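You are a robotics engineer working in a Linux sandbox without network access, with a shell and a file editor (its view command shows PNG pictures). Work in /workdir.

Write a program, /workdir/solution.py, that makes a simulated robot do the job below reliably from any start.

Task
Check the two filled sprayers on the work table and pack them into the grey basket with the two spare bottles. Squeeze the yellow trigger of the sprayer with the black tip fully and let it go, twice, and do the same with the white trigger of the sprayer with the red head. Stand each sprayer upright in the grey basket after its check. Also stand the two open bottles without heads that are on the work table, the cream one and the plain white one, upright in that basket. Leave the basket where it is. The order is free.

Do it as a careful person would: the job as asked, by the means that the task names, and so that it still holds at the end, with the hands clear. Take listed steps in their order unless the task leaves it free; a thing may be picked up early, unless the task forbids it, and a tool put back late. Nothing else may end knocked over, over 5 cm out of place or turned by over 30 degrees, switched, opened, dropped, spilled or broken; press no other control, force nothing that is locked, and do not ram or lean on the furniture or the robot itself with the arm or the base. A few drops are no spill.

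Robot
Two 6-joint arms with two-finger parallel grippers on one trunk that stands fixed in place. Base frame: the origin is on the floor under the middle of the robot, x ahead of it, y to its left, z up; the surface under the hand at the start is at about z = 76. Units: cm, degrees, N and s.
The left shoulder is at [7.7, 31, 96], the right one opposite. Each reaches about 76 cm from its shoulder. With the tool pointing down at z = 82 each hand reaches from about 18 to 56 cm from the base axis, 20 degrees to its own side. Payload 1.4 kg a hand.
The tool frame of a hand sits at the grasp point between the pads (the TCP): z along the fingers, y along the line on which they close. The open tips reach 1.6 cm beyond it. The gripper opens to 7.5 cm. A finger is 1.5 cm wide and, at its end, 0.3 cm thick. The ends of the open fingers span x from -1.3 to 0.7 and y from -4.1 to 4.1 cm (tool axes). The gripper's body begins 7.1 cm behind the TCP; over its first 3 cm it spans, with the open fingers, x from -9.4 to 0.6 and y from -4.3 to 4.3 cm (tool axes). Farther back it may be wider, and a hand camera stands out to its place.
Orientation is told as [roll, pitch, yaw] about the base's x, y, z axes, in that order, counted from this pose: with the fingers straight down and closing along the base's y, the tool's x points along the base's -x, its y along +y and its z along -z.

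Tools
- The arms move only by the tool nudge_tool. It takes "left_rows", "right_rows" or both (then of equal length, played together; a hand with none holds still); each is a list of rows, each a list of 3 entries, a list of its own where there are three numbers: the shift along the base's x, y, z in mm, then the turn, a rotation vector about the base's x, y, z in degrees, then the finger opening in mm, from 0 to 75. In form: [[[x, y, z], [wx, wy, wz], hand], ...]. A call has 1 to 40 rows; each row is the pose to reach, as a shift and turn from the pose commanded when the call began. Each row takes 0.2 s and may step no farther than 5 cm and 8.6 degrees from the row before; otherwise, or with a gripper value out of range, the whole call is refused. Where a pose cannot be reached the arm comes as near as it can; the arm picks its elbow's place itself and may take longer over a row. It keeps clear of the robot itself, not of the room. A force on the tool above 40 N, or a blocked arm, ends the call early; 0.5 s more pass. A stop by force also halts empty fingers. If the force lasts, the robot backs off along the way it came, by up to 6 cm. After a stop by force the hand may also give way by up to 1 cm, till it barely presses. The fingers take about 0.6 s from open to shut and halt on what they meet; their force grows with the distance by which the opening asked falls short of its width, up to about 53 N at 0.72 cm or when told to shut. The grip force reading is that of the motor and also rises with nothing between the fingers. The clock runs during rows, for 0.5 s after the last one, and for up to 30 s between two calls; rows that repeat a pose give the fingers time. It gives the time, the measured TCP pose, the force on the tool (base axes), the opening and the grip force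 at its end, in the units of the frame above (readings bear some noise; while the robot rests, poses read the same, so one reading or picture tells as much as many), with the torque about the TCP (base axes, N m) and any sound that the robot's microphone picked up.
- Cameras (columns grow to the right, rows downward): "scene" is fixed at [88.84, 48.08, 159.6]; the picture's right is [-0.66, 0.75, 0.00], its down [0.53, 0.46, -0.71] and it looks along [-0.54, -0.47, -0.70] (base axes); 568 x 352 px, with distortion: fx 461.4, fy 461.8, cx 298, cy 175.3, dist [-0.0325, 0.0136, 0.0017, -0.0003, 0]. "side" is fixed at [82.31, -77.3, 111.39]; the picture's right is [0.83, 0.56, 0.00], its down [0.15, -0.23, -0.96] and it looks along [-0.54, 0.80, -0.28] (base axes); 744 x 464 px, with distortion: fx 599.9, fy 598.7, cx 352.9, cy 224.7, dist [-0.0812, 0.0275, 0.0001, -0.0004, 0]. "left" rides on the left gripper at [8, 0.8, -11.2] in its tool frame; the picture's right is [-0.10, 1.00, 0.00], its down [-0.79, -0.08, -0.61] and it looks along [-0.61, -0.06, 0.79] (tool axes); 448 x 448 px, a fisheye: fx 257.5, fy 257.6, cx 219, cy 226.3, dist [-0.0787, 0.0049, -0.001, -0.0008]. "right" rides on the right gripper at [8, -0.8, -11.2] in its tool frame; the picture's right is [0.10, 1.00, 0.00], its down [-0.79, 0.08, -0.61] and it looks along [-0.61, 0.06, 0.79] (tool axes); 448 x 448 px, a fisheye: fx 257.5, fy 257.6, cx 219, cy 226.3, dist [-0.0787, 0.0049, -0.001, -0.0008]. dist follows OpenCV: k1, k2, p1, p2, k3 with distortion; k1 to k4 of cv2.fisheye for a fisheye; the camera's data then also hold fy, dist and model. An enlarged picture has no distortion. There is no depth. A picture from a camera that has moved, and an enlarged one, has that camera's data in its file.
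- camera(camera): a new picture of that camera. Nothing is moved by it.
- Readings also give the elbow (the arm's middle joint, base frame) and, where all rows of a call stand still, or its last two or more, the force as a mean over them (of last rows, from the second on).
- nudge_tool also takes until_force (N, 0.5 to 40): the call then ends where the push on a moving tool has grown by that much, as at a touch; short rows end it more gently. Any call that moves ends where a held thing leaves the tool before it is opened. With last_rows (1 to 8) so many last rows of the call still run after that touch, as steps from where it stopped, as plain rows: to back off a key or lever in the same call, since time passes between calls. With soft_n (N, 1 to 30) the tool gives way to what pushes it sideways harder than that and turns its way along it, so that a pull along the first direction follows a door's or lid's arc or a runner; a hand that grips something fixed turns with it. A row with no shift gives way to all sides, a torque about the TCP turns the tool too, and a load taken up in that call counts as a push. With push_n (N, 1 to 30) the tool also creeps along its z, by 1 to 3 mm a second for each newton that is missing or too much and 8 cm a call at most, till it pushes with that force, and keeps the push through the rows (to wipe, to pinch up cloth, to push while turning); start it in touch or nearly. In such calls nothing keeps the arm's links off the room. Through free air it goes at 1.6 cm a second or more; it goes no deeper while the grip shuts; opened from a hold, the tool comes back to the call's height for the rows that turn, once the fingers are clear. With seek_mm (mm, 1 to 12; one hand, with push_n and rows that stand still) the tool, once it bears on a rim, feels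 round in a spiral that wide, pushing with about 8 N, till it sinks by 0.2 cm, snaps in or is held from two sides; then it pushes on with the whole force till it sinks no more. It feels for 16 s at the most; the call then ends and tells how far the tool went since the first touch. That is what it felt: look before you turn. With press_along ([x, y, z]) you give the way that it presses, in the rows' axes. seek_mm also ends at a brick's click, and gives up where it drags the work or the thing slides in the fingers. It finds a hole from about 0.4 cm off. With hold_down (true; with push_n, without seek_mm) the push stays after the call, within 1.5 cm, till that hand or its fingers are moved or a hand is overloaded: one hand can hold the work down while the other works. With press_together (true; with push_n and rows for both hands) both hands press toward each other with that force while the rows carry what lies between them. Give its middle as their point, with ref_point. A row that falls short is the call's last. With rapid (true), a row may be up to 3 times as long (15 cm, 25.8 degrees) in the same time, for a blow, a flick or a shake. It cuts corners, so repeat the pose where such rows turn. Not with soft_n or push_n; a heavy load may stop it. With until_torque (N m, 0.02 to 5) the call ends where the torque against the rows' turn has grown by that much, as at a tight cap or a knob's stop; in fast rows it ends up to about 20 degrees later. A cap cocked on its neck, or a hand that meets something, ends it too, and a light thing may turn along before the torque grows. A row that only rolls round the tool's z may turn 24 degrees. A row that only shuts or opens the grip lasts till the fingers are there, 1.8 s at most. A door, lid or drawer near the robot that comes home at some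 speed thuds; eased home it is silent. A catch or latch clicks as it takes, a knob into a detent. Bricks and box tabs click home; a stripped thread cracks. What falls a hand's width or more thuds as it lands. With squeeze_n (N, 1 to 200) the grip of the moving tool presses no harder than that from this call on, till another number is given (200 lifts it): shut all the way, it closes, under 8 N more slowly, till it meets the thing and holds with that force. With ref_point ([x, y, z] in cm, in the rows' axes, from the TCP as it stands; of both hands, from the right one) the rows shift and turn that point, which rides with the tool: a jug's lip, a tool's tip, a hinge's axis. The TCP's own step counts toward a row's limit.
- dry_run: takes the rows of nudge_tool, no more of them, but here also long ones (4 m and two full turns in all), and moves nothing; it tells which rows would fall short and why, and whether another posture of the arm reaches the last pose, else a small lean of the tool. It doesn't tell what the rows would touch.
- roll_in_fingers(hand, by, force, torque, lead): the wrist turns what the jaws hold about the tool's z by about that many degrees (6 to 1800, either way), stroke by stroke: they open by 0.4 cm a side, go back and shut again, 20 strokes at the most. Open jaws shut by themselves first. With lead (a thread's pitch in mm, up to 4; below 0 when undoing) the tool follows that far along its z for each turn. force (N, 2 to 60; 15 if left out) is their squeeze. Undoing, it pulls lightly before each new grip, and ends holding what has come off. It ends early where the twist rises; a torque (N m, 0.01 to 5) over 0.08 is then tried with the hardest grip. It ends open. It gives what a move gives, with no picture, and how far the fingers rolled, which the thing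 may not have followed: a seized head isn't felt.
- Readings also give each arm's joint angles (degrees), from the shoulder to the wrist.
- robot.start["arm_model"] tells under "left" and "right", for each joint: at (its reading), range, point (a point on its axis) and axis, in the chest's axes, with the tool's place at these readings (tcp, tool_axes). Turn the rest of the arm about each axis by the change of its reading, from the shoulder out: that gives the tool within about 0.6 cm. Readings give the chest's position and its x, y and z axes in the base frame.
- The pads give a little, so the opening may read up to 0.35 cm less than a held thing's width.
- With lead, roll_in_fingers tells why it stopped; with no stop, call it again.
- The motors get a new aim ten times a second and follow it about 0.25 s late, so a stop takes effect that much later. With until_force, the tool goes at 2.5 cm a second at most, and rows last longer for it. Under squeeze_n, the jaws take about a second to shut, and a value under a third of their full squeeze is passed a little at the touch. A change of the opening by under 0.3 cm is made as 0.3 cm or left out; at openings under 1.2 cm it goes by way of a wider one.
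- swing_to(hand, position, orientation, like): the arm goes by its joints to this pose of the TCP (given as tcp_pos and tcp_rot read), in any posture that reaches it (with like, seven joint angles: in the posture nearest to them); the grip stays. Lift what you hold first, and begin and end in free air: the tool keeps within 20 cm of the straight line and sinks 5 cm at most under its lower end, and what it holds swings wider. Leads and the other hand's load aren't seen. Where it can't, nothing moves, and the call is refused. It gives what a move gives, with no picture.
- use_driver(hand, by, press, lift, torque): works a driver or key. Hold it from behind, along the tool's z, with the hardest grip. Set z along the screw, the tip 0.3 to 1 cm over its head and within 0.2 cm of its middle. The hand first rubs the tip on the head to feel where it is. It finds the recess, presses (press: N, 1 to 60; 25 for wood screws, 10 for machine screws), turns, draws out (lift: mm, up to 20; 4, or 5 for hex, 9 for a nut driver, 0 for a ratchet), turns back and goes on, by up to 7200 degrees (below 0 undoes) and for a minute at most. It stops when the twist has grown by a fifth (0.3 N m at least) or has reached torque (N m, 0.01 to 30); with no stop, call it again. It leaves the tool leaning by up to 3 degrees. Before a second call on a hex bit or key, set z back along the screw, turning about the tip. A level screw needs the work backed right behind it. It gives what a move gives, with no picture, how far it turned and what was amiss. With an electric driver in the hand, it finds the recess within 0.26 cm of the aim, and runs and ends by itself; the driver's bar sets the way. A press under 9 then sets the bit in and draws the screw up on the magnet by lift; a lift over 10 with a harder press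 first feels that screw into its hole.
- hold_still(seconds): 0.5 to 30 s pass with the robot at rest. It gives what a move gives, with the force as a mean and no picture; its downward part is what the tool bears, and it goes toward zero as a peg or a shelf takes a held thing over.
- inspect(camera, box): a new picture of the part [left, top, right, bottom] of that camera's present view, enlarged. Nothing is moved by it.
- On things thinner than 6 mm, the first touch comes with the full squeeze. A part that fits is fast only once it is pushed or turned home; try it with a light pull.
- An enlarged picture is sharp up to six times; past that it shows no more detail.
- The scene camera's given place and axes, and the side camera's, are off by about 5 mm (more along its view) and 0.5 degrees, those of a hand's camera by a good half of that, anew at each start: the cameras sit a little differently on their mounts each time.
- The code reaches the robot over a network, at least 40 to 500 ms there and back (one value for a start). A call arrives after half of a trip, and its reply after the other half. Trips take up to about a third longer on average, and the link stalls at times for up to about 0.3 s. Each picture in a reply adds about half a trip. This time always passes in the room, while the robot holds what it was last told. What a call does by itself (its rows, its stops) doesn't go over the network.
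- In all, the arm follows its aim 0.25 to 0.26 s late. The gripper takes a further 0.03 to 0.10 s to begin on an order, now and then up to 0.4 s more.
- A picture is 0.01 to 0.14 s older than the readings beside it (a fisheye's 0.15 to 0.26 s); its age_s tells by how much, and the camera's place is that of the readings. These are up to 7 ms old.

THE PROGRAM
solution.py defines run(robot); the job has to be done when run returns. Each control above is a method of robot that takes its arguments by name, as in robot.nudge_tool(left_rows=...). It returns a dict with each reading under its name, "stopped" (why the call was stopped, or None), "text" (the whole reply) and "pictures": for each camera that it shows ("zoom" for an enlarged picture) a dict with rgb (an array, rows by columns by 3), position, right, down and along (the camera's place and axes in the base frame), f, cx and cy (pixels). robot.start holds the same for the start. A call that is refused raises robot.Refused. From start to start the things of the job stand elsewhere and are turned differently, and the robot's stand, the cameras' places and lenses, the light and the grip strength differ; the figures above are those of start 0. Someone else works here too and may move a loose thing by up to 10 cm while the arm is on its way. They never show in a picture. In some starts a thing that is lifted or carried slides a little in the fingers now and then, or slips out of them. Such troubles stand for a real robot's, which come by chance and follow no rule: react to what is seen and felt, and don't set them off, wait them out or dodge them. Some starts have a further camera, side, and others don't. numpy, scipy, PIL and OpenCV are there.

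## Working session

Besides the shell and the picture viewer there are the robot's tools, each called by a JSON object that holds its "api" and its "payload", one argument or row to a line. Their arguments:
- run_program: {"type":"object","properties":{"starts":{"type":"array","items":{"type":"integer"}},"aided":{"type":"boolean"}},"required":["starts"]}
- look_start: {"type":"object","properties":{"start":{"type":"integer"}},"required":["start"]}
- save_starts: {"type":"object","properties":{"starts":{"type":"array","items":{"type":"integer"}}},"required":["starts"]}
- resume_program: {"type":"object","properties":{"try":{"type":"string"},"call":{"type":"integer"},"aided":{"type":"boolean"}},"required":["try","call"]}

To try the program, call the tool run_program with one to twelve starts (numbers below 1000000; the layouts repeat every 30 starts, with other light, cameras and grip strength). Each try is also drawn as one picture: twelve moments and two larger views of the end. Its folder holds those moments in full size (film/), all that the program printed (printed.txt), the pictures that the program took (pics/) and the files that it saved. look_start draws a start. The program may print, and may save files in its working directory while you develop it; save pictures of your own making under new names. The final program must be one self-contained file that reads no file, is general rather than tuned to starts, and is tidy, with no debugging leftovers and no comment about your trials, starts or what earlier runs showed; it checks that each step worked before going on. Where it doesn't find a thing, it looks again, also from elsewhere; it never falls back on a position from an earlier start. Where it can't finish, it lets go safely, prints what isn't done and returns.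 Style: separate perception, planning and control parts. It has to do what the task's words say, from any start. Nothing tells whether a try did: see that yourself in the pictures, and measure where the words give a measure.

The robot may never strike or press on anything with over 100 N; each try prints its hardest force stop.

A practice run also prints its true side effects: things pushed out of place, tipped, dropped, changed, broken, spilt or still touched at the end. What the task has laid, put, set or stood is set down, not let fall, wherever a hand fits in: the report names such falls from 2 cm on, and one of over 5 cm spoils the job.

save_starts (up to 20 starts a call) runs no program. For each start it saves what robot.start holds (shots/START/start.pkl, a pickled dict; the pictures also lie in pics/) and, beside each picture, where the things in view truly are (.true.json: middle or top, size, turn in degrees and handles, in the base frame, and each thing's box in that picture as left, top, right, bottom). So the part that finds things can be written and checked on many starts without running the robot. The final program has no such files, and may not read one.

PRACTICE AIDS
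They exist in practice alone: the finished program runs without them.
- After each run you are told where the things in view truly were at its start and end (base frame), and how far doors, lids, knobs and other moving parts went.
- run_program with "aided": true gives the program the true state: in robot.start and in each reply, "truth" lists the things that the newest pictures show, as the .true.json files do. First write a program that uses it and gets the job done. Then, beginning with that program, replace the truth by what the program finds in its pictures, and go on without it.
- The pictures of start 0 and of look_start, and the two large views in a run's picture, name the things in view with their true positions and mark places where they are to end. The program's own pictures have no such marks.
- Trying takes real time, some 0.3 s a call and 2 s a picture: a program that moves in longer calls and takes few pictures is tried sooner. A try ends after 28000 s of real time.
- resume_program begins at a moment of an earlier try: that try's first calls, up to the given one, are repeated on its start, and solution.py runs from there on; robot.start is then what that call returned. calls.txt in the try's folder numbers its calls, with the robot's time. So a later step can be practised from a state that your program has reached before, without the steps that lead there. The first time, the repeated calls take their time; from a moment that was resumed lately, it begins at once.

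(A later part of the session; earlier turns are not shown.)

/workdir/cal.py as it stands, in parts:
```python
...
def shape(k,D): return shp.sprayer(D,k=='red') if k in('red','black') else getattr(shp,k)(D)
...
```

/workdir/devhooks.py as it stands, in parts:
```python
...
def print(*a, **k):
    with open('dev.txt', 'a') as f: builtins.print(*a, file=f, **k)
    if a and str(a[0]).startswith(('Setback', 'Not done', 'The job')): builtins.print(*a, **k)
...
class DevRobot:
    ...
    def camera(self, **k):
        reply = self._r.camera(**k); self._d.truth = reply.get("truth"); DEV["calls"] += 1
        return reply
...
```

{"api": "run_program", "payload": {
  "starts": [70020,70113,70206,70299,70392,70485,70578,70671,70764,70857]
}}

```text
start 70020: the program ran to its end; ended at 368 s after 251 calls; force stops 0; side effects: none; picture: runs/042_start70020/film.png
truly, at the start (base frame, cm): black-tipped spray head trigger middle [37.0, 25.4, 92.4], turned to -0.0 degrees (shut 0.0, open 20.0); spray bottle middle [37.0, 22.0, 83.7], turned -90.0 degrees; grey basket top [57.1, -1.6, 76.3], turned 16.0 degrees; red spray head trigger middle [37.0, -35.5, 92.4], turned to -0.0 degrees (shut 0.0, open 20.0); spray bottle middle [37.0, -32.0, 83.7], turned 90.0 degrees; spray bottle middle [50.1, -26.2, 83.7], turned -88.0 degrees; spray bottle middle [53.5, 31.3, 83.7], turned -11.0 degrees; black-tipped spray head middle [37.0, 22.4, 86.8], turned -90.0 degrees; black-tipped spray head nozzle middle [37.0, 26.9, 96.3], turned to 90.0 degrees (shut 0.0, open 90.0); red spray head middle [37.0, -32.4, 86.8], turned 90.0 degrees; red spray head nozzle middle [37.0, -36.9, 96.3], turned to 90.0 degrees (shut 0.0, open 90.0); basket middle [57.1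, -1.6, 81.3], turned 16.0 degrees
truly, at the end (base frame, cm): black-tipped spray head trigger middle [71.3, -1.8, 92.7], turned to -0.0 degrees (shut 0.0, open 20.0); spray bottle middle [68.2, -3.1, 84.0], turned -157.0 degrees; grey basket top [57.1, -1.6, 76.3], turned 16.0 degrees; red spray head trigger middle [63.6, 1.4, 92.7], turned to -0.0 degrees (shut 0.0, open 20.0); spray bottle middle [60.5, 3.0, 84.0], turned 154.0 degrees; spray bottle middle [55.9, -6.7, 84.0], turned -37.0 degrees; spray bottle middle [47.4, 0.6, 84.0], turned -48.0 degrees
truly, parts that move: black-tipped spray head trigger turns from 0 (shut) to 20 (open) degrees: -0 at the start, -0 to 20 on the way, -0 at the end; red spray head trigger turns from 0 (shut) to 20 (open) degrees: -0 at the start, -0 to 20 on the way, -0 at the end; black-tipped spray head nozzle turns from 0 (shut) to 90 (open) degrees: 90 at the start, 90 to 90 on the way, 90 at the end; red spray head nozzle turns from 0 (shut) to 90 (open) degrees: 90 at the start, 90 to 90 on the way, 90 at the end; seedling turns from -85 (shut) to 85 (open) degrees: 0 at the start, 0 to 0 on the way, 0 at the end; seedling turns from -85 (shut) to 85 (open) degrees: 0 at the start, 0 to 0 on the way, 0 at the end; seedling turns from -85 (shut) to 85 (open) degrees: 0 at the start, 0 to 0 on the way, 0 at the end
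The job is done.

start 70113: the program ran to its end; ended at 342 s after 252 calls; force stops 0; side effects: none; picture: runs/042_start70113/film.png
truly, at the start (base frame, cm): black-tipped spray head trigger middle [37.0, 30.4, 92.4], turned to -0.0 degrees (shut 0.0, open 20.0); spray bottle middle [37.0, 27.0, 83.7], turned -90.0 degrees; grey basket top [55.0, -1.3, 76.3], turned -150.0 degrees; red spray head trigger middle [37.0, -30.5, 92.4], turned to -0.0 degrees (shut 0.0, open 20.0); spray bottle middle [37.0, -27.0, 83.7], turned 90.0 degrees; spray bottle middle [48.8, -30.5, 83.7], turned 4.0 degrees; spray bottle middle [54.2, 27.6, 83.7], turned -92.0 degrees; red spray head middle [37.0, -27.4, 86.8], turned 90.0 degrees; red spray head nozzle middle [37.0, -31.9, 96.3], turned to 90.0 degrees (shut 0.0, open 90.0); black-tipped spray head nozzle middle [37.0, 31.9, 96.3], turned to 90.0 degrees (shut 0.0, open 90.0); black-tipped spray head middle [37.0, 27.4, 86.8], turned -90.0 degrees; basket middle [55.0, -1.3, 81.3], turned -150.0 degrees; sponge middle [60.0, 60.0, 77.6]
truly, at the end (base frame, cm): black-tipped spray head trigger middle [54.5, 4.7, 92.7], turned to -0.0 degrees (shut 0.0, open 20.0); spray bottle middle [51.7, 2.7, 84.0], turned -145.0 degrees; grey basket top [55.0, -1.3, 76.3], turned -150.0 degrees; red spray head trigger middle [63.8, -6.4, 92.7], turned to -0.0 degrees (shut 0.0, open 20.0); spray bottle middle [60.8, -4.6, 84.0], turned 148.0 degrees; spray bottle middle [50.1, -9.9, 84.0], turned 29.0 degrees; spray bottle middle [60.7, 7.3, 84.0], turned -81.0 degrees; black-tipped spray head nozzle middle [55.7, 5.5, 96.6], turned to 90.0 degrees (shut 0.0, open 90.0); black-tipped spray head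 middle [52.0, 2.9, 87.1], turned -145.0 degrees
truly, parts that move: black-tipped spray head trigger turns from 0 (shut) to 20 (open) degrees: -0 at the start, -0 to 20 on the way, -0 at the end; red spray head trigger turns from 0 (shut) to 20 (open) degrees: -0 at the start, -0 to 20 on the way, -0 at the end; red spray head nozzle turns from 0 (shut) to 90 (open) degrees: 90 at the start, 90 to 90 on the way, 90 at the end; black-tipped spray head nozzle turns from 0 (shut) to 90 (open) degrees: 90 at the start, 90 to 90 on the way, 90 at the end
The job is done.

start 70206: the program ran to its end; ended at 640 s after 352 calls; force stops 0; side effects: none; picture: runs/042_start70206/film.png
truly, at the start (base frame, cm): black-tipped spray head trigger middle [32.0, 30.4, 92.4], turned to -0.0 degrees (shut 0.0, open 20.0); spray bottle middle [32.0, 27.0, 83.7], turned -90.0 degrees; grey basket top [50.6, 2.9, 76.3], turned 1.0 degrees; red spray head trigger middle [32.0, -30.5, 92.4], turned to -0.0 degrees (shut 0.0, open 20.0); spray bottle middle [32.0, -27.0, 83.7], turned 90.0 degrees; spray bottle middle [55.1, -30.9, 83.7], turned 92.0 degrees; spray bottle middle [55.2, 32.4, 83.7], turned 91.0 degrees; red spray head middle [32.0, -27.4, 86.8], turned 90.0 degrees; red spray head nozzle middle [32.0, -31.9, 96.3], turned to 90.0 degrees (shut 0.0, open 90.0); black-tipped spray head middle [32.0, 27.4, 86.8], turned -90.0 degrees; black-tipped spray head nozzle middle [32.0, 31.9, 96.3], turned to 90.0 degrees (shut 0.0, open 90.0); basket middle [50.6, 2.9, 81.3], turned 1.0 degrees
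truly, at the end (base frame, cm): black-tipped spray head trigger middle [57.7, 8.5, 92.7], turned to -0.0 degrees (shut 0.0, open 20.0); spray bottle middle [60.9, 7.2, 84.0], turned -23.0 degrees; grey basket top [50.7, 2.9, 76.3], turned 1.0 degrees; red spray head trigger middle [46.5, -4.8, 92.7], turned to -0.0 degrees (shut 0.0, open 20.0); spray bottle middle [43.4, -3.3, 84.0], turned 153.0 degrees; spray bottle middle [54.1, -1.7, 84.0], turned 94.0 degrees; spray bottle middle [47.7, 7.7, 84.0], turned 57.0 degrees; red spray head nozzle middle [47.8, -5.5, 96.6], turned to 90.0 degrees (shut 0.0, open 90.0); red spray head middle [43.8, -3.4, 87.1], turned 153.0 degrees; black-tipped spray head nozzle middle [56.4, 9.1, 96.6], turned to 90.0 degrees (shut 0.0, open 90.0); black-tipped spray head middle [60.5, 7.4, 87.1], turned -23.0 degrees
truly, parts that move: black-tipped spray head trigger turns from 0 (shut) to 20 (open) degrees: -0 at the start, -0 to 20 on the way, -0 at the end; red spray head trigger turns from 0 (shut) to 20 (open) degrees: -0 at the start, -0 to 20 on the way, -0 at the end; red spray head nozzle turns from 0 (shut) to 90 (open) degrees: 90 at the start, 90 to 90 on the way, 90 at the end; black-tipped spray head nozzle turns from 0 (shut) to 90 (open) degrees: 90 at the start, 90 to 90 on the way, 90 at the end; seedling turns from -85 (shut) to 85 (open) degrees: 0 at the start, 0 to 0 on the way, 0 at the end
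Setback: the right arm stopped in row 8 (right hand): the held thing left the tool; the commanded pose is now the measured one.
The job is done.

start 70299: the program ran to its end; ended at 483 s after 309 calls; force stops 0; side effects: none; picture: runs/042_start70299/film.png
truly, at the start (base frame, cm): black-tipped spray head trigger middle [32.0, 25.4, 92.4], turned to -0.0 degrees (shut 0.0, open 20.0); spray bottle middle [32.0, 22.0, 83.7], turned -90.0 degrees; grey basket top [37.8, -0.9, 76.3], turned 177.0 degrees; red spray head trigger middle [32.0, -35.5, 92.4], turned to -0.0 degrees (shut 0.0, open 20.0); spray bottle middle [32.0, -32.0, 83.7], turned 90.0 degrees; spray bottle middle [45.4, -37.9, 83.7], turned -91.0 degrees; spray bottle middle [57.4, 21.6, 83.7], turned -107.0 degrees; black-tipped spray head middle [32.0, 22.4, 86.8], turned -90.0 degrees; red spray head middle [32.0, -32.4, 86.8], turned 90.0 degrees; black-tipped spray head nozzle middle [32.0, 26.9, 96.3], turned to 90.0 degrees (shut 0.0, open 90.0); red spray head nozzle middle [32.0, -36.9, 96.3], turned to 90.0 degrees (shut 0.0, open 90.0); basket middle [37.8, -0.9, 81.3], turned 177.0 degrees
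truly, at the end (base frame, cm): black-tipped spray head trigger middle [45.4, 6.5, 92.7], turned to -0.0 degrees (shut 0.0, open 20.0); spray bottle middle [42.4, 4.9, 84.0], turned -153.0 degrees; grey basket top [37.8, -0.9, 76.3], turned 177.0 degrees; red spray head trigger middle [50.4, -3.8, 92.7], turned to -0.0 degrees (shut 0.0, open 20.0); spray bottle middle [47.5, -5.6, 84.0], turned -149.0 degrees; spray bottle middle [34.8, -5.4, 84.0], turned -39.0 degrees; spray bottle middle [29.8, 4.0, 84.0], turned -146.0 degrees; black-tipped spray head nozzle middle [46.7, 7.2, 96.6], turned to 90.0 degrees (shut 0.0, open 90.0); black-tipped spray head middle [42.7, 5.1, 87.1], turned -153.0 degrees; red spray head middle [47.8, -5.4, 87.1], turned -149.0 degrees; red spray head nozzle middle [51.6, -3.1, 96.6], turned to 90.0 degrees (shut 0.0, open 90.0); basket middle [37.8, -0.9, 81.3], turned 177.0 degrees
truly, parts that move: black-tipped spray head trigger turns from 0 (shut) to 20 (open) degrees: -0 at the start, -0 to 20 on the way, -0 at the end; red spray head trigger turns from 0 (shut) to 20 (open) degrees: -0 at the start, -0 to 20 on the way, -0 at the end; black-tipped spray head nozzle turns from 0 (shut) to 90 (open) degrees: 90 at the start, 90 to 90 on the way, 90 at the end; red spray head nozzle turns from 0 (shut) to 90 (open) degrees: 90 at the start, 90 to 90 on the way, 90 at the end
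The job is done.

start 70392: the program ran to its end; ended at 342 s after 242 calls; force stops 0; side effects: none; picture: runs/042_start70392/film.png
truly, at the start (base frame, cm): black-tipped spray head trigger middle [42.0, 30.4, 92.4], turned to -0.0 degrees (shut 0.0, open 20.0); spray bottle middle [42.0, 27.0, 83.7], turned -90.0 degrees; grey basket top [56.8, -2.7, 76.3], turned -88.0 degrees; red spray head trigger middle [42.0, -30.5, 92.4], turned to -0.0 degrees (shut 0.0, open 20.0); spray bottle middle [42.0, -27.0, 83.7], turned 90.0 degrees; spray bottle middle [58.0, -32.4, 83.7], turned -177.0 degrees; spray bottle middle [61.2, 24.5, 83.7], turned -169.0 degrees; black-tipped spray head middle [42.0, 27.4, 86.8], turned -90.0 degrees; red spray head middle [42.0, -27.4, 86.8], turned 90.0 degrees; black-tipped spray head nozzle middle [42.0, 31.9, 96.3], turned to 90.0 degrees (shut 0.0, open 90.0); red spray head nozzle middle [42.0, -31.9, 96.3], turned to 90.0 degrees (shut 0.0, open 90.0); basket middle [56.8, -2.7, 81.3], turned -88.0 degrees
truly, at the end (base frame, cm): black-tipped spray head trigger middle [65.5, 8.8, 92.7], turned to -0.0 degrees (shut 0.0, open 20.0); spray bottle middle [62.6, 7.0, 84.0], turned -148.0 degrees; grey basket top [56.8, -2.7, 76.3], turned -88.0 degrees; red spray head trigger middle [56.3, -15.4, 92.7], turned to -0.0 degrees (shut 0.0, open 20.0); spray bottle middle [53.7, -13.1, 84.0], turned 138.0 degrees; spray bottle middle [62.0, -5.2, 84.0], turned 178.0 degrees; spray bottle middle [52.0, 0.0, 84.0], turned 162.0 degrees; red spray head nozzle middle [57.3, -16.3, 96.6], turned to 90.0 degrees (shut 0.0, open 90.0); red spray head middle [54.0, -13.3, 87.1], turned 138.0 degrees
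truly, parts that move: black-tipped spray head trigger turns from 0 (shut) to 20 (open) degrees: -0 at the start, -0 to 20 on the way, -0 at the end; red spray head trigger turns from 0 (shut) to 20 (open) degrees: -0 at the start, -0 to 20 on the way, -0 at the end; black-tipped spray head nozzle turns from 0 (shut) to 90 (open) degrees: 90 at the start, 90 to 90 on the way, 90 at the end; red spray head nozzle turns from 0 (shut) to 90 (open) degrees: 90 at the start, 90 to 90 on the way, 90 at the end
The job is done.

start 70485: the program ran to its end; ended at 540 s after 294 calls; force stops 0; side effects: none; picture: runs/042_start70485/film.png
truly, at the start (base frame, cm): black-tipped spray head trigger middle [37.0, 35.5, 92.4], turned to -0.0 degrees (shut 0.0, open 20.0); spray bottle middle [37.0, 32.0, 83.7], turned -90.0 degrees; grey basket top [51.4, 4.0, 76.3], turned -107.0 degrees; red spray head trigger middle [37.0, -25.5, 92.4], turned to -0.0 degrees (shut 0.0, open 20.0); spray bottle middle [37.0, -22.0, 83.7], turned 90.0 degrees; spray bottle middle [48.0, -24.5, 83.7], turned -95.0 degrees; spray bottle middle [54.8, 32.4, 83.7], turned -81.0 degrees; black-tipped spray head middle [37.0, 32.4, 86.8], turned -90.0 degrees; black-tipped spray head nozzle middle [37.0, 36.9, 96.3], turned to 90.0 degrees (shut 0.0, open 90.0); red spray head middle [37.0, -22.4, 86.8], turned 90.0 degrees; red spray head nozzle middle [37.0, -26.9, 96.3], turned to 90.0 degrees (shut 0.0, open 90.0); basket middle [51.4, 4.0, 81.3], turned -107.0 degrees
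truly, at the end (base frame, cm): black-tipped spray head trigger middle [51.5, 6.3, 92.7], turned to -0.0 degrees (shut 0.0, open 20.0); spray bottle middle [48.4, 7.9, 84.0], turned 153.0 degrees; grey basket top [51.6, 4.0, 76.3], turned -107.0 degrees; red spray head trigger middle [63.2, 9.5, 92.7], turned to -0.0 degrees (shut 0.0, open 20.0); spray bottle middle [59.9, 10.6, 84.0], turned 160.0 degrees; spray bottle middle [55.5, -0.1, 84.0], turned -74.0 degrees; spray bottle middle [44.4, -3.3, 84.0], turned -127.0 degrees; black-tipped spray head middle [48.8, 7.7, 87.1], turned 153.0 degrees; black-tipped spray head nozzle middle [52.8, 5.7, 96.6], turned to 90.0 degrees (shut 0.0, open 90.0); red spray head middle [60.3, 10.5, 87.1], turned 160.0 degrees
truly, parts that move: black-tipped spray head trigger turns from 0 (shut) to 20 (open) degrees: -0 at the start, -0 to 20 on the way, -0 at the end; red spray head trigger turns from 0 (shut) to 20 (open) degrees: -0 at the start, -0 to 20 on the way, -0 at the end; black-tipped spray head nozzle turns from 0 (shut) to 90 (open) degrees: 90 at the start, 90 to 90 on the way, 90 at the end; red spray head nozzle turns from 0 (shut) to 90 (open) degrees: 90 at the start, 90 to 90 on the way, 90 at the end
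The job is done.

start 70578: the program ran to its end; ended at 454 s after 257 calls; force stops 0; side effects: none; picture: runs/042_start70578/film.png
truly, at the start (base frame, cm): black-tipped spray head trigger middle [37.0, 30.5, 92.4], turned to -0.0 degrees (shut 0.0, open 20.0); spray bottle middle [37.0, 27.0, 83.7], turned -90.0 degrees; grey basket top [51.9, 6.8, 76.3], turned 1.0 degrees; red spray head trigger middle [37.0, -30.5, 92.4], turned to -0.0 degrees (shut 0.0, open 20.0); spray bottle middle [37.0, -27.0, 83.7], turned 90.0 degrees; spray bottle middle [57.2, -23.7, 83.7], turned 177.0 degrees; spray bottle middle [56.6, 32.2, 83.7], turned 76.0 degrees; black-tipped spray head middle [37.0, 27.4, 86.8], turned -90.0 degrees; black-tipped spray head nozzle middle [37.0, 31.9, 96.3], turned to 90.0 degrees (shut 0.0, open 90.0); red spray head middle [37.0, -27.4, 86.8], turned 90.0 degrees; red spray head nozzle middle [37.0, -31.9, 96.3], turned to 90.0 degrees (shut 0.0, open 90.0); basket middle [51.9, 6.8, 81.3], turned 1.0 degrees
truly, at the end (base frame, cm): black-tipped spray head trigger middle [47.0, 5.5, 92.7], turned to -0.0 degrees (shut 0.0, open 20.0); spray bottle middle [44.4, 3.2, 84.0], turned -139.0 degrees; grey basket top [51.9, 6.8, 76.3], turned 1.0 degrees; red spray head trigger middle [54.3, 9.2, 92.7], turned to -0.0 degrees (shut 0.0, open 20.0); spray bottle middle [51.1, 10.5, 84.0], turned 157.0 degrees; spray bottle middle [55.4, 2.4, 84.0], turned -171.0 degrees; spray bottle middle [61.1, 11.8, 84.0], turned 86.0 degrees; black-tipped spray head nozzle middle [48.1, 6.4, 96.6], turned to 90.0 degrees (shut 0.0, open 90.0); black-tipped spray head middle [44.7, 3.5, 87.1], turned -139.0 degrees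; red spray head middle [51.4, 10.4, 87.1], turned 157.0 degrees; red spray head nozzle middle [55.6, 8.7, 96.6], turned to 90.0 degrees (shut 0.0, open 90.0)
truly, parts that move: black-tipped spray head trigger turns from 0 (shut) to 20 (open) degrees: -0 at the start, -0 to 20 on the way, -0 at the end; red spray head trigger turns from 0 (shut) to 20 (open) degrees: -0 at the start, -0 to 20 on the way, -0 at the end; black-tipped spray head nozzle turns from 0 (shut) to 90 (open) degrees: 90 at the start, 90 to 90 on the way, 90 at the end; red spray head nozzle turns from 0 (shut) to 90 (open) degrees: 90 at the start, 90 to 90 on the way, 90 at the end
The job is done.

start 70671: the program ran to its end; ended at 455 s after 300 calls; force stops 0; side effects: none; picture: runs/042_start70671/film.png
truly, at the start (base frame, cm): black-tipped spray head trigger middle [42.0, 35.5, 92.4], turned to -0.0 degrees (shut 0.0, open 20.0); spray bottle middle [42.0, 32.0, 83.7], turned -90.0 degrees; grey basket top [61.9, 9.0, 76.3], turned 167.0 degrees; red spray head trigger middle [42.0, -25.5, 92.4], turned to -0.0 degrees (shut 0.0, open 20.0); spray bottle middle [42.0, -22.0, 83.7], turned 90.0 degrees; spray bottle middle [67.8, -21.5, 83.7], turned -2.0 degrees; spray bottle middle [64.8, 41.0, 83.7], turned 95.0 degrees; black-tipped spray head middle [42.0, 32.4, 86.8], turned -90.0 degrees; black-tipped spray head nozzle middle [42.0, 36.9, 96.3], turned to 90.0 degrees (shut 0.0, open 90.0); red spray head middle [42.0, -22.4, 86.8], turned 90.0 degrees; red spray head nozzle middle [42.0, -26.9, 96.3], turned to 90.0 degrees (shut 0.0, open 90.0); basket middle [61.9, 9.0, 81.3], turned 167.0 degrees
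truly, at the end (base frame, cm): black-tipped spray head trigger middle [68.2, 1.4, 92.7], turned to -0.0 degrees (shut 0.0, open 20.0); spray bottle middle [65.1, 2.9, 84.0], turned 155.0 degrees; grey basket top [61.9, 9.0, 76.3], turned 167.0 degrees; red spray head trigger middle [75.8, 9.7, 92.7], turned to -0.0 degrees (shut 0.0, open 20.0); spray bottle middle [72.5, 10.6, 84.0], turned 164.0 degrees; spray bottle middle [52.3, 6.6, 84.0], turned 29.0 degrees; spray bottle middle [60.6, 14.0, 84.0], turned 52.0 degrees
truly, parts that move: black-tipped spray head trigger turns from 0 (shut) to 20 (open) degrees: -0 at the start, -0 to 20 on the way, -0 at the end; red spray head trigger turns from 0 (shut) to 20 (open) degrees: -0 at the start, -0 to 20 on the way, -0 at the end; black-tipped spray head nozzle turns from 0 (shut) to 90 (open) degrees: 90 at the start, 90 to 90 on the way, 90 at the end; red spray head nozzle turns from 0 (shut) to 90 (open) degrees: 90 at the start, 90 to 90 on the way, 90 at the end; seedling turns from -85 (shut) to 85 (open) degrees: 0 at the start, 0 to 0 on the way, 0 at the end
The job is done.

start 70764: the program ran to its end; ended at 438 s after 268 calls; force stops 0; side effects: none; picture: runs/042_start70764/film.png
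truly, at the start (base frame, cm): black-tipped spray head trigger middle [42.0, 30.4, 92.4], turned to -0.0 degrees (shut 0.0, open 20.0); spray bottle middle [42.0, 27.0, 83.7], turned -90.0 degrees; grey basket top [48.0, -0.3, 76.3], turned 84.0 degrees; red spray head trigger middle [42.0, -30.5, 92.4], turned to -0.0 degrees (shut 0.0, open 20.0); spray bottle middle [42.0, -27.0, 83.7], turned 90.0 degrees; spray bottle middle [60.1, -24.7, 83.7], turned -87.0 degrees; spray bottle middle [61.3, 33.3, 83.7], turned -19.0 degrees; black-tipped spray head middle [42.0, 27.4, 86.8], turned -90.0 degrees; red spray head middle [42.0, -27.4, 86.8], turned 90.0 degrees; black-tipped spray head nozzle middle [42.0, 31.9, 96.3], turned to 90.0 degrees (shut 0.0, open 90.0); red spray head nozzle middle [42.0, -31.9, 96.3], turned to 90.0 degrees (shut 0.0, open 90.0); basket middle [48.0, -0.3, 81.3], turned 84.0 degrees
truly, at the end (base frame, cm): black-tipped spray head trigger middle [46.9, 0.6, 92.7], turned to -0.0 degrees (shut 0.0, open 20.0); spray bottle middle [44.1, 2.7, 84.0], turned 144.0 degrees; grey basket top [48.1, -0.4, 76.3], turned 84.0 degrees; red spray head trigger middle [56.4, -7.0, 92.7], turned to -0.0 degrees (shut 0.0, open 20.0); spray bottle middle [53.6, -5.0, 84.0], turned 144.0 degrees; spray bottle middle [42.7, -8.6, 84.0], turned -62.0 degrees; spray bottle middle [54.0, 8.0, 84.0], turned -31.0 degrees; black-tipped spray head middle [44.5, 2.5, 87.1], turned 144.0 degrees; black-tipped spray head nozzle middle [48.1, -0.2, 96.6], turned to 90.0 degrees (shut 0.0, open 90.0); red spray head nozzle middle [57.6, -7.8, 96.6], turned to 90.0 degrees (shut 0.0, open 90.0); red spray head middle [54.0, -5.2, 87.1], turned 144.0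 degrees
truly, parts that move: black-tipped spray head trigger turns from 0 (shut) to 20 (open) degrees: -0 at the start, -0 to 20 on the way, -0 at the end; red spray head trigger turns from 0 (shut) to 20 (open) degrees: -0 at the start, -0 to 20 on the way, -0 at the end; black-tipped spray head nozzle turns from 0 (shut) to 90 (open) degrees: 90 at the start, 90 to 90 on the way, 90 at the end; red spray head nozzle turns from 0 (shut) to 90 (open) degrees: 90 at the start, 90 to 90 on the way, 90 at the end; seedling turns from -85 (shut) to 85 (open) degrees: 0 at the start, 0 to 0 on the way, 0 at the end; seedling turns from -85 (shut) to 85 (open) degrees: 0 at the start, 0 to 0 on the way, 0 at the end; seedling turns from -85 (shut) to 85 (open) degrees: 0 at the start, 0 to 0 on the way, 0 at the end
The job is done.

start 70857: the program ran to its end; ended at 725 s after 332 calls; force stops 0; side effects: bottle tipped; bottle was dropped, not set down; picture: runs/042_start70857/film.png
truly, at the start (base frame, cm): black-tipped spray head trigger middle [37.0, 25.4, 92.4], turned to -0.0 degrees (shut 0.0, open 20.0); spray bottle middle [37.0, 22.0, 83.7], turned -90.0 degrees; grey basket top [44.8, -6.9, 76.3], turned -3.0 degrees; red spray head trigger middle [37.0, -35.5, 92.4], turned to -0.0 degrees (shut 0.0, open 20.0); spray bottle middle [37.0, -32.0, 83.7], turned 90.0 degrees; spray bottle middle [59.2, -37.1, 83.7], turned 179.0 degrees; spray bottle middle [65.7, 20.3, 83.7], turned -68.0 degrees; red spray head middle [37.0, -32.4, 86.8], turned 90.0 degrees; black-tipped spray head middle [37.0, 22.4, 86.8], turned -90.0 degrees; red spray head nozzle middle [37.0, -36.9, 96.3], turned to 90.0 degrees (shut 0.0, open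 90.0); black-tipped spray head nozzle middle [37.0, 26.9, 96.3], turned to 90.0 degrees (shut 0.0, open 90.0); basket middle [44.8, -6.9, 81.3], turned -3.0 degrees
truly, at the end (base frame, cm): black-tipped spray head trigger middle [47.3, -8.8, 92.7], turned to -0.0 degrees (shut 0.0, open 20.0); spray bottle middle [44.2, -10.3, 84.0], turned -153.0 degrees; grey basket top [44.8, -6.9, 76.3], turned -3.0 degrees; spray bottle middle [53.8, -12.1, 84.0], turned -154.0 degrees; spray bottle middle [48.7, -1.8, 84.0], turned -98.0 degrees; black-tipped spray head middle [44.5, -10.2, 87.1], turned -153.0 degrees; black-tipped spray head nozzle middle [48.5, -8.1, 96.6], turned to 90.0 degrees (shut 0.0, open 90.0); basket middle [44.8, -6.9, 81.3], turned -3.0 degrees
truly, parts that move: black-tipped spray head trigger turns from 0 (shut) to 20 (open) degrees: -0 at the start, -0 to 20 on the way, -0 at the end; red spray head trigger turns from 0 (shut) to 20 (open) degrees: -0 at the start, -0 to 20 on the way, -0 at the end; red spray head nozzle turns from 0 (shut) to 90 (open) degrees: 90 at the start, 90 to 90 on the way, 90 at the end; black-tipped spray head nozzle turns from 0 (shut) to 90 (open) degrees: 90 at the start, 90 to 90 on the way, 90 at the end
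Setback: the right arm stopped in row 12 (right hand): the held thing left the tool; the commanded pose is now the measured one.
Not done: the sprayer with the red head was not found; the sprayer with the red head does not stand in the basket.
```

View /workdir/runs/042_start70857/film.png

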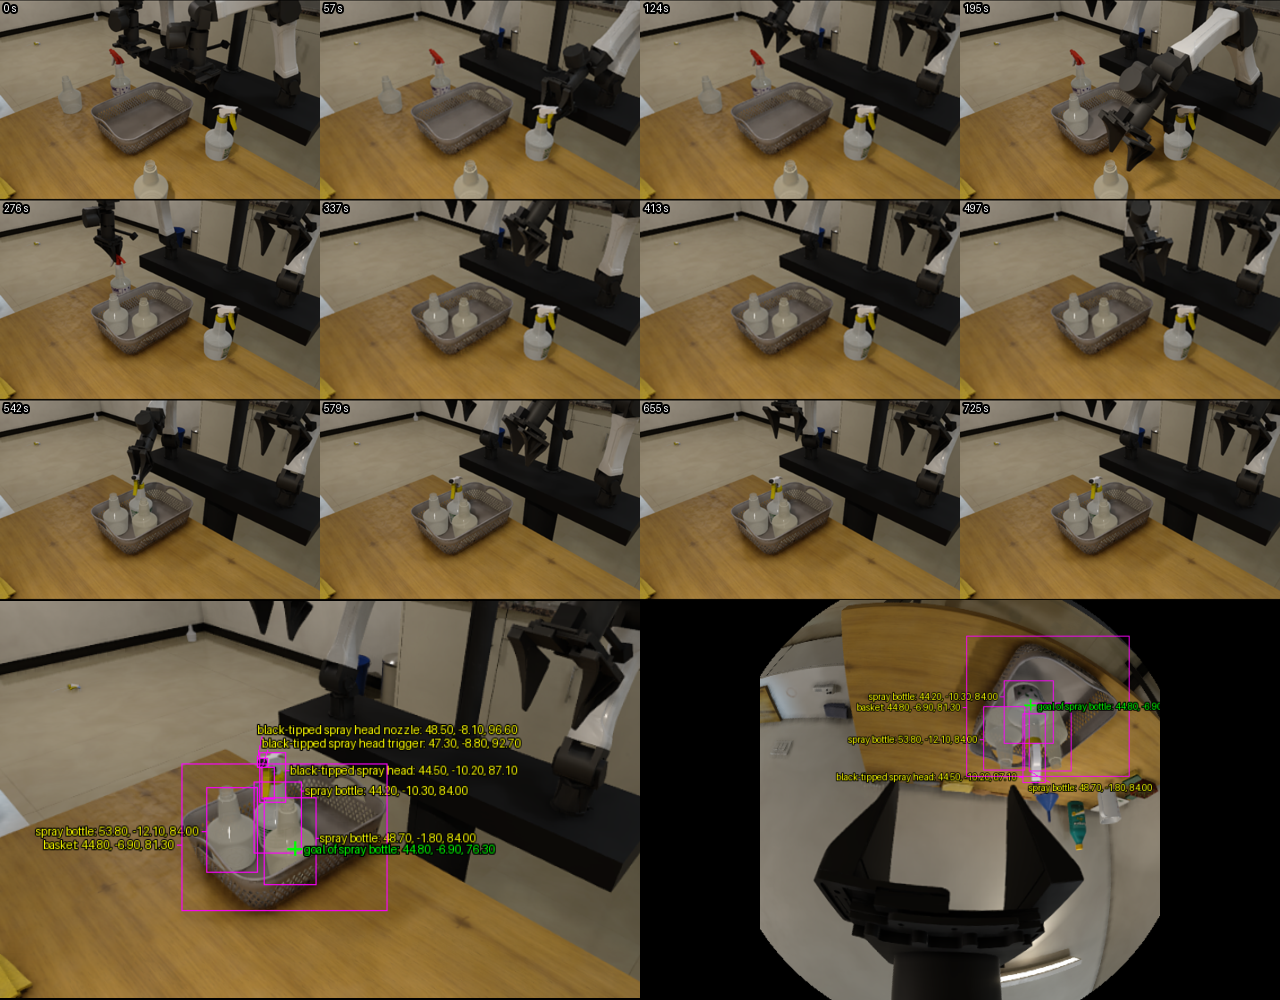

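```bash
cd /workdir && ls runs/042_start70857/pics | tr '\n' ' ' | sed 's/[0-9a-z_]*\.json //g' | cut -c1-3000; echo; awk '{printf "%s:%s%s ", $1,$2,substr($4,1,1)}' runs/042_start70857/calls.txt | cut -c1-4500
```

```text
000_left.png 000_right.png 000_scene.png 000_side.png 007_scene.png 008_right.png 009_left.png 010_side.png 014_left.png 015_scene.png 016_side.png 018_left.png 019_scene.png 020_side.png 028_left.png 035_left.png 040_left.png 043_left.png 044_scene.png 045_side.png 051_left.png 053_left.png 054_scene.png 055_side.png 063_right.png 064_scene.png 065_side.png 068_right.png 070_scene.png 071_side.png 074_right.png 080_right.png 084_right.png 086_right.png 087_scene.png 088_side.png 093_right.png 095_right.png 096_scene.png 097_side.png 103_right.png 104_scene.png 105_side.png 107_right.png 108_scene.png 109_side.png 111_right.png 116_right.png 117_scene.png 118_side.png 122_right.png 123_scene.png 124_side.png 127_right.png 128_scene.png 129_side.png 132_right.png 133_scene.png 134_side.png 137_right.png 138_scene.png 139_side.png 143_left.png 144_scene.png 145_side.png 148_left.png 149_scene.png 150_side.png 153_left.png 158_left.png 159_scene.png 160_side.png 163_left.png 164_scene.png 165_side.png 169_left.png 170_scene.png 171_side.png 174_left.png 175_scene.png 176_side.png 179_left.png 180_scene.png 181_side.png 185_right.png 186_scene.png 187_side.png 189_right.png 190_scene.png 191_side.png 194_right.png 198_right.png 199_scene.png 200_side.png 202_right.png 203_scene.png 204_side.png 210_right.png 211_scene.png 212_side.png 216_right.png 217_scene.png 218_side.png 219_right.png 220_scene.png 221_side.png 223_right.png 224_scene.png 225_side.png 227_right.png 231_right.png 232_scene.png 233_side.png 238_scene.png 239_right.png 240_left.png 241_side.png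 244_scene.png 245_right.png 246_left.png 247_side.png 250_scene.png 251_right.png 252_left.png 253_side.png 256_scene.png 257_right.png 258_left.png 259_side.png 263_scene.png 264_right.png 265_left.png 266_side.png 269_scene.png 270_right.png 271_left.png 272_side.png 275_scene.png 276_right.png 277_left.png 278_side.png 282_right.png 283_scene.png 284_side.png 286_right.png 287_scene.png 288_side.png 292_right.png 298_right.png 299_scene.png 300_side.png 303_right.png 304_scene.png 305_side.png 309_right.png 310_scene.png 311_side.png 314_right.png 315_scene.png 316_side.png 320_right.png 321_scene.png 322_side.png 324_scene.png 325_right.png 326_left.png 327_side.png 329_scene.png 330_right.png 331_left.png 332_side.png 334_scene.png 335_right.png 336_left.png 337_side.png 339_scene.png 340_right.png 341_left.png 342_side.png 345_scene.png 346_right.png 347_left.png 348_side.png 350_scene.png 351_right.png 352_left.png 353_side.png 355_scene.png 356_right.png 357_left.png 358_side.png 

1:2.4n 2:6.8n 3:9.3n 4:12.3n 5:12.4c 6:12.5c 7:12.7c 8:12.8c 9:21.1n 10:22.4n 11:22.5c 12:22.6c 13:22.8c 14:26.1n 15:26.2c 16:26.4c 17:26.5c 18:28.9n 19:30.3n 20:31.5n 21:32.7n 22:34.0n 23:35.2n 24:35.3c 25:37.2n 26:38.4n 27:39.6n 28:40.8n 29:42.0n 30:42.1c 31:44.3n 32:45.9n 33:47.3n 34:47.4c 35:50.5n 36:50.6c 37:50.8c 38:50.9c 39:52.9n 40:54.1n 41:57.3n 42:58.7n 43:58.8c 44:61.9n 45:62.0c 46:62.1c 47:62.3c 48:64.0n 49:66.3n 50:69.6n 51:72.4n 52:75.2n 53:75.3c 54:75.4c 55:75.6c 56:78.2n 57:80.4n 58:80.5c 59:80.6c 60:80.8c 61:83.2n 62:84.4n 63:84.5c 64:86.4n 65:87.6n 66:88.8n 67:90.0n 68:90.1c 69:94.0n 70:95.4n 71:95.5c 72:98.6n 73:98.7c 74:98.9c 75:99.0c 76:101.4n 77:104.7n 78:106.1n 79:106.2c 80:109.3n 81:109.5c 82:109.6c 83:109.8c 84:113.4n 85:124.1n 86:126.5n 87:129.5n 88:129.6c 89:129.8c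 90:129.9c 91:133.2n 92:133.3c 93:133.4c 94:133.6c 95:136.8n 96:136.9c 97:141.5n 98:143.9n 99:145.4n 100:145.5c 101:145.7c 102:145.8c 103:152.7n 104:156.6n 105:156.7c 106:156.8c 107:157.0c 108:159.3n 109:162.7n 110:162.8c 111:162.9c 112:163.1c 113:165.3n 114:167.6n 115:167.7c 116:167.9c 117:168.0c 118:170.4n 119:173.5n 120:173.6c 121:173.7c 122:173.9c 123:183.3n 124:189.1n 125:189.2c 126:189.4c 127:189.6c 128:191.9n 129:194.3n 130:194.4c 131:194.6c 132:194.7c 133:197.8n 134:199.0n 135:199.1c 136:203.3n 137:205.5n 138:206.9n 139:207.0c 140:207.1c 141:207.3c 142:214.2n 143:217.7n 144:217.8c 145:217.9c 146:218.1c 147:220.7n 148:222.2n 149:226.0n 150:226.1c 151:226.2c 152:226.4c 153:228.7n 154:230.9n 155:231.0c 156:231.2c 157:231.3c 158:234.0n 159:237.0n 160:237.1c 161:237.3c 162:237.4c 163:245.8n 164:249.9n 165:250.0c 166:250.1c 167:250.3c 168:253.6n 169:253.7c 170:253.8c 171:254.0c 172:257.1n 173:258.3n 174:258.4c 175:261.4n 176:263.6n 177:265.0n 178:265.1c 179:265.2c 180:265.4c 181:267.8n 182:267.9c 183:268.1c 184:268.2c 185:270.3n 186:271.5n 187:272.7n 188:273.9n 189:276.1n 190:276.2c 191:276.4c 192:276.5c 193:279.4n 194:281.6n 195:284.6n 196:284.7c 197:284.9c 198:285.0c 199:285.9c 200:286.0c 201:286.2c 202:289.2n 203:289.3c 204:289.5c 205:289.6c 206:292.9n 207:293.0c 208:296.2n 209:298.4n 210:299.8n 211:299.9c 212:300.1c 213:300.2c 214:304.8n 215:306.0n 216:307.8n 217:312.2n 218:312.3c 219:312.5c 220:312.6c 221:312.8c 222:336.5n 223:336.6c 224:336.8c 225:336.9c 226:337.1c 227:362.5n 228:362.6c 229:362.7c 230:362.9c 231:363.0c 232:387.4n 233:387.5c 234:387.7c 235:387.8c 236:388.0c 237:412.5n 238:416.7n 239:416.8c 240:417.0c 241:417.1c 242:417.3c 243:440.9n 244:441.0c 245:441.2c 246:441.3c 247:441.5c 248:465.6n 249:465.7c 250:465.9c 251:466.0c 252:466.2c 253:489.2n 254:496.7n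 255:496.8c 256:497.0c 257:497.1c 258:500.5n 259:500.6c 260:500.7c 261:500.9c 262:504.1n 263:505.3n 264:506.5n 265:506.6c 266:509.6n 267:511.8n 268:513.6n 269:515.2n 270:516.6n 271:516.7c 272:516.8c 273:517.0c 274:523.4n 275:529.4n 276:529.5c 277:529.6c 278:529.8c 279:531.8n 280:533.0n 281:536.5n 282:536.6c 283:536.7c 284:536.9c 285:539.2n 286:541.4n 287:541.5c 288:541.6c 289:541.8c 290:544.6n 291:546.6n 292:549.5n 293:549.6c 294:549.7c 295:549.9c 296:555.6n 297:555.7c 298:555.8c 299:556.0c 300:556.1c 301:578.6n 302:578.7c 303:578.9c 304:579.0c 305:579.2c 306:602.9n 307:603.0c 308:603.2c 309:603.3c 310:603.5c 311:627.1n 312:627.2c 313:627.3c 314:627.5c 315:627.6c 316:650.7n 317:654.9n 318:655.0c 319:655.2c 320:655.3c 321:655.5c 322:679.4n 323:679.5c 324:679.7c 325:679.8c 326:680.0c 327:702.9n 328:703.0c 329:703.2c 330:703.4c 331:703.5c 332:725.1n 
```

```bash
cd /workdir && python3 - <<'EOF'
import cv2,numpy as np
d='runs/042_start70857/pics/'
rows=[]
for a,b,c in (('198_right','199_scene','200_side'),('202_right','203_scene','204_side'),('210_right','211_scene','212_side'),('216_right','217_scene','218_side'),('219_right','220_scene','221_side'),('223_right','224_scene','225_side'),('231_right','232_scene','233_side'),('239_right','238_scene','241_side')):
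    ims=[cv2.imread(d+n+'.png') for n in (a,b,c)]
    ims=[cv2.resize(i,None,fx=300/i.shape[0],fy=300/i.shape[0]) for i in ims]
    r=np.hstack(ims); cv2.putText(r,a,(5,20),0,0.7,(0,255,255),2); rows.append(r)
cv2.imwrite('/tmp/v.jpg',np.hstack([np.vstack(rows[:4]),np.vstack(rows[4:])]))
EOF
```

```text
(no output)
```

View /tmp/v.jpg

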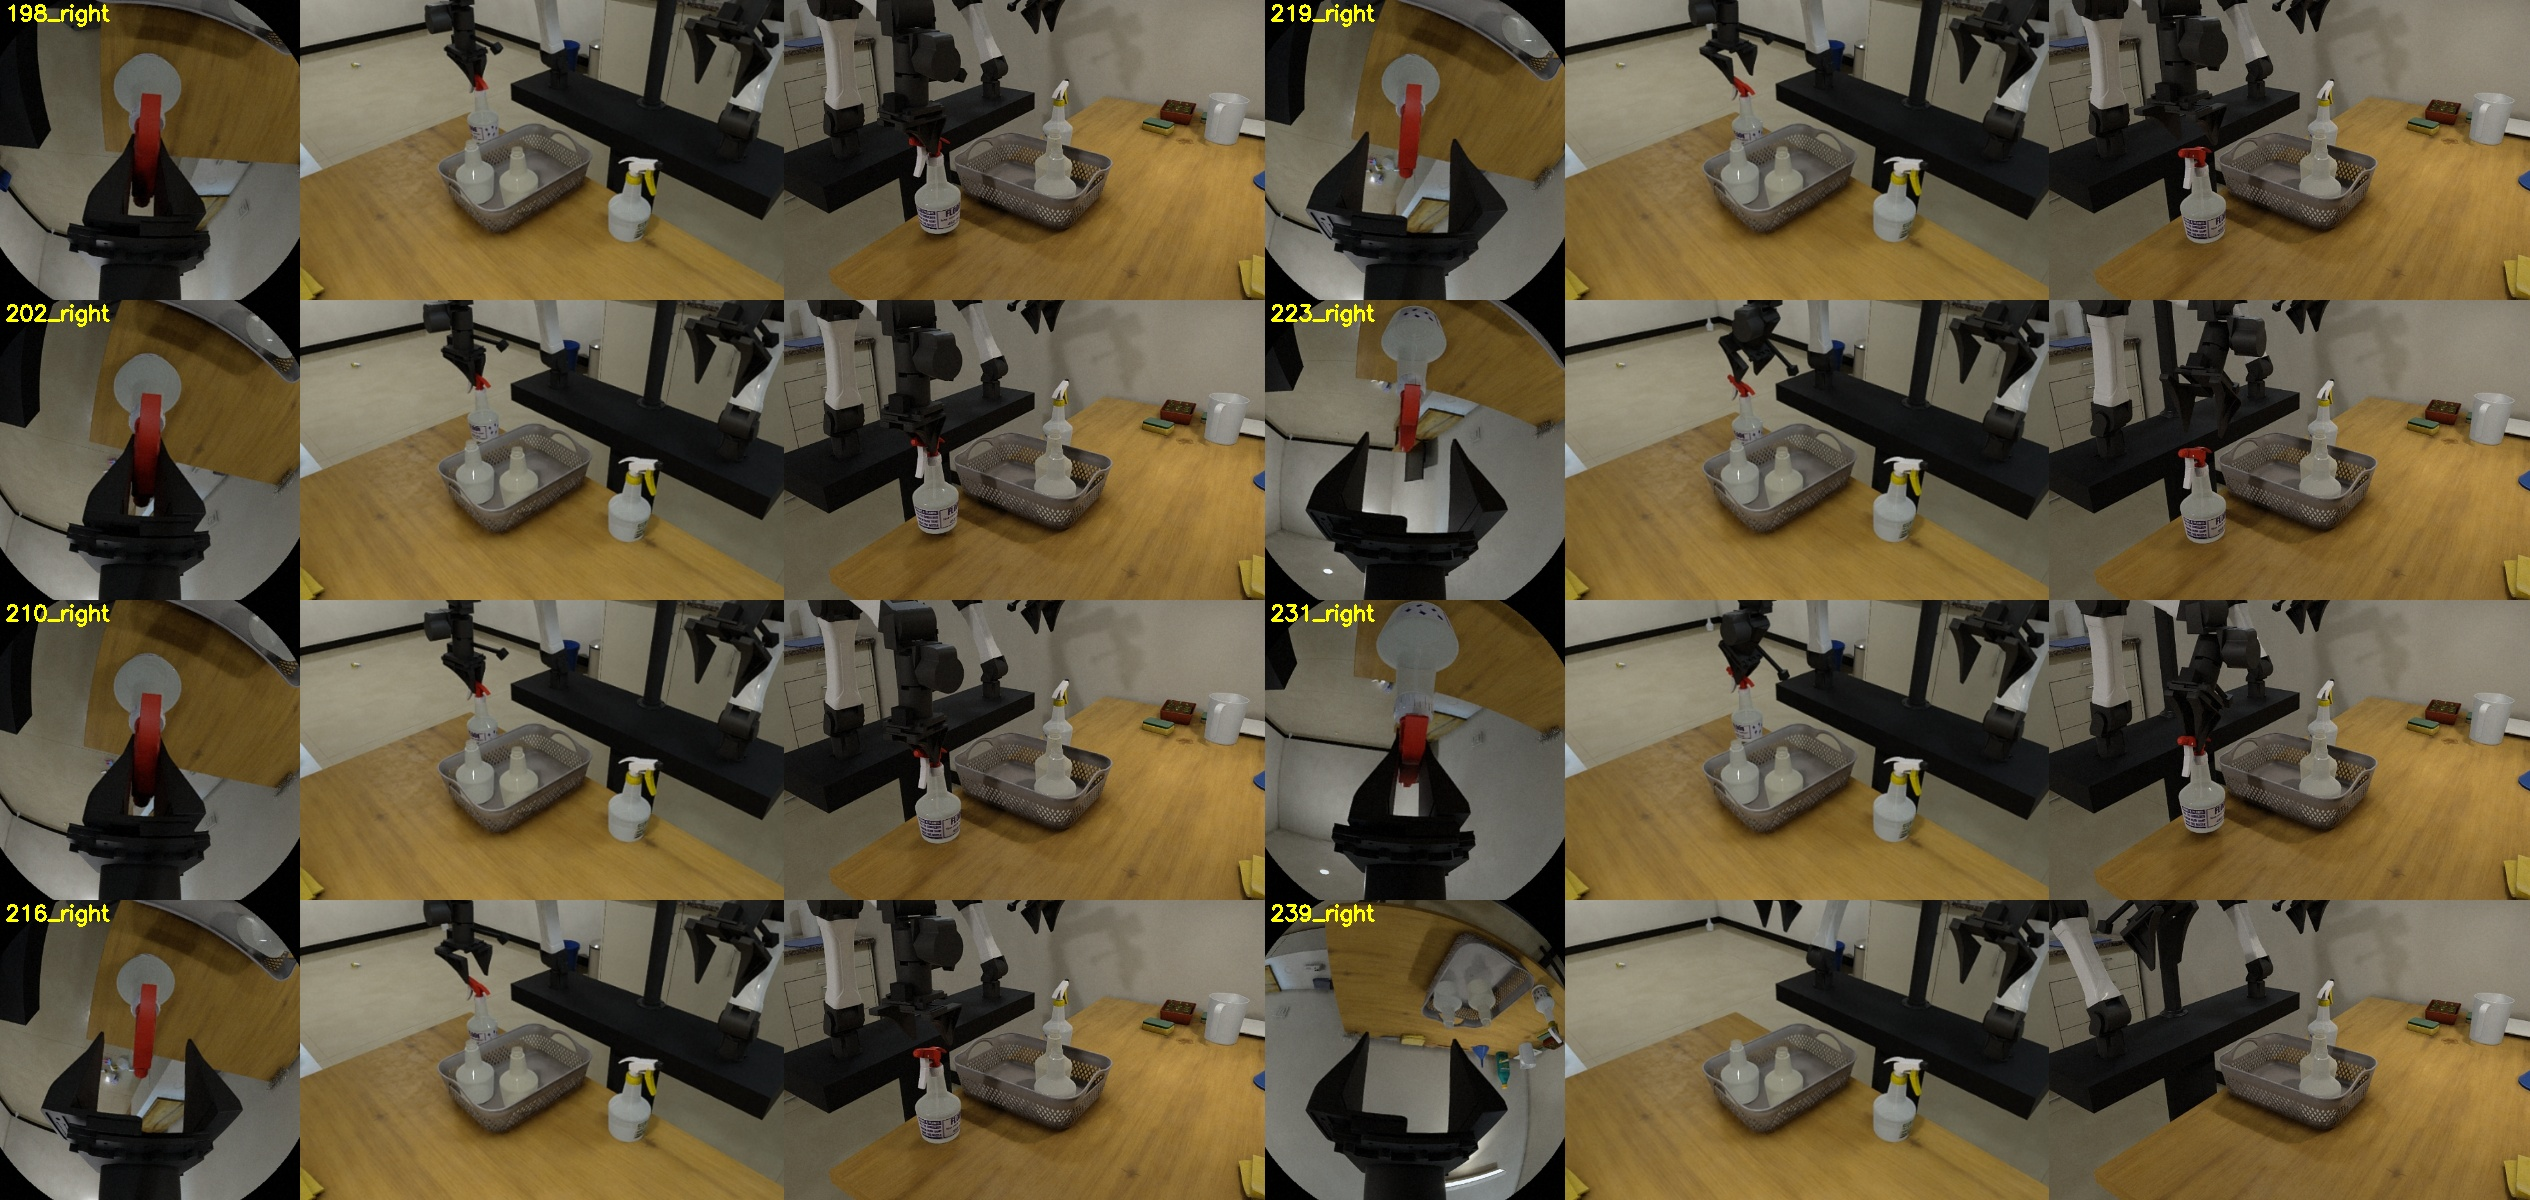

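```bash
cd /workdir && cp solution.py /tmp/final_042.py && cat > solution.py <<'EOF'
def run(robot):
    s = robot.start
    print(s.get("text"))
    for c in ("side", "scene", "right"):
        r = robot.camera(camera=c)
        print([(t["name"], t["centre"], t.get("tilt")) for t in r.get("truth") or [] if t["name"] == "spray bottle"])
EOF
```

```text
(no output)
```

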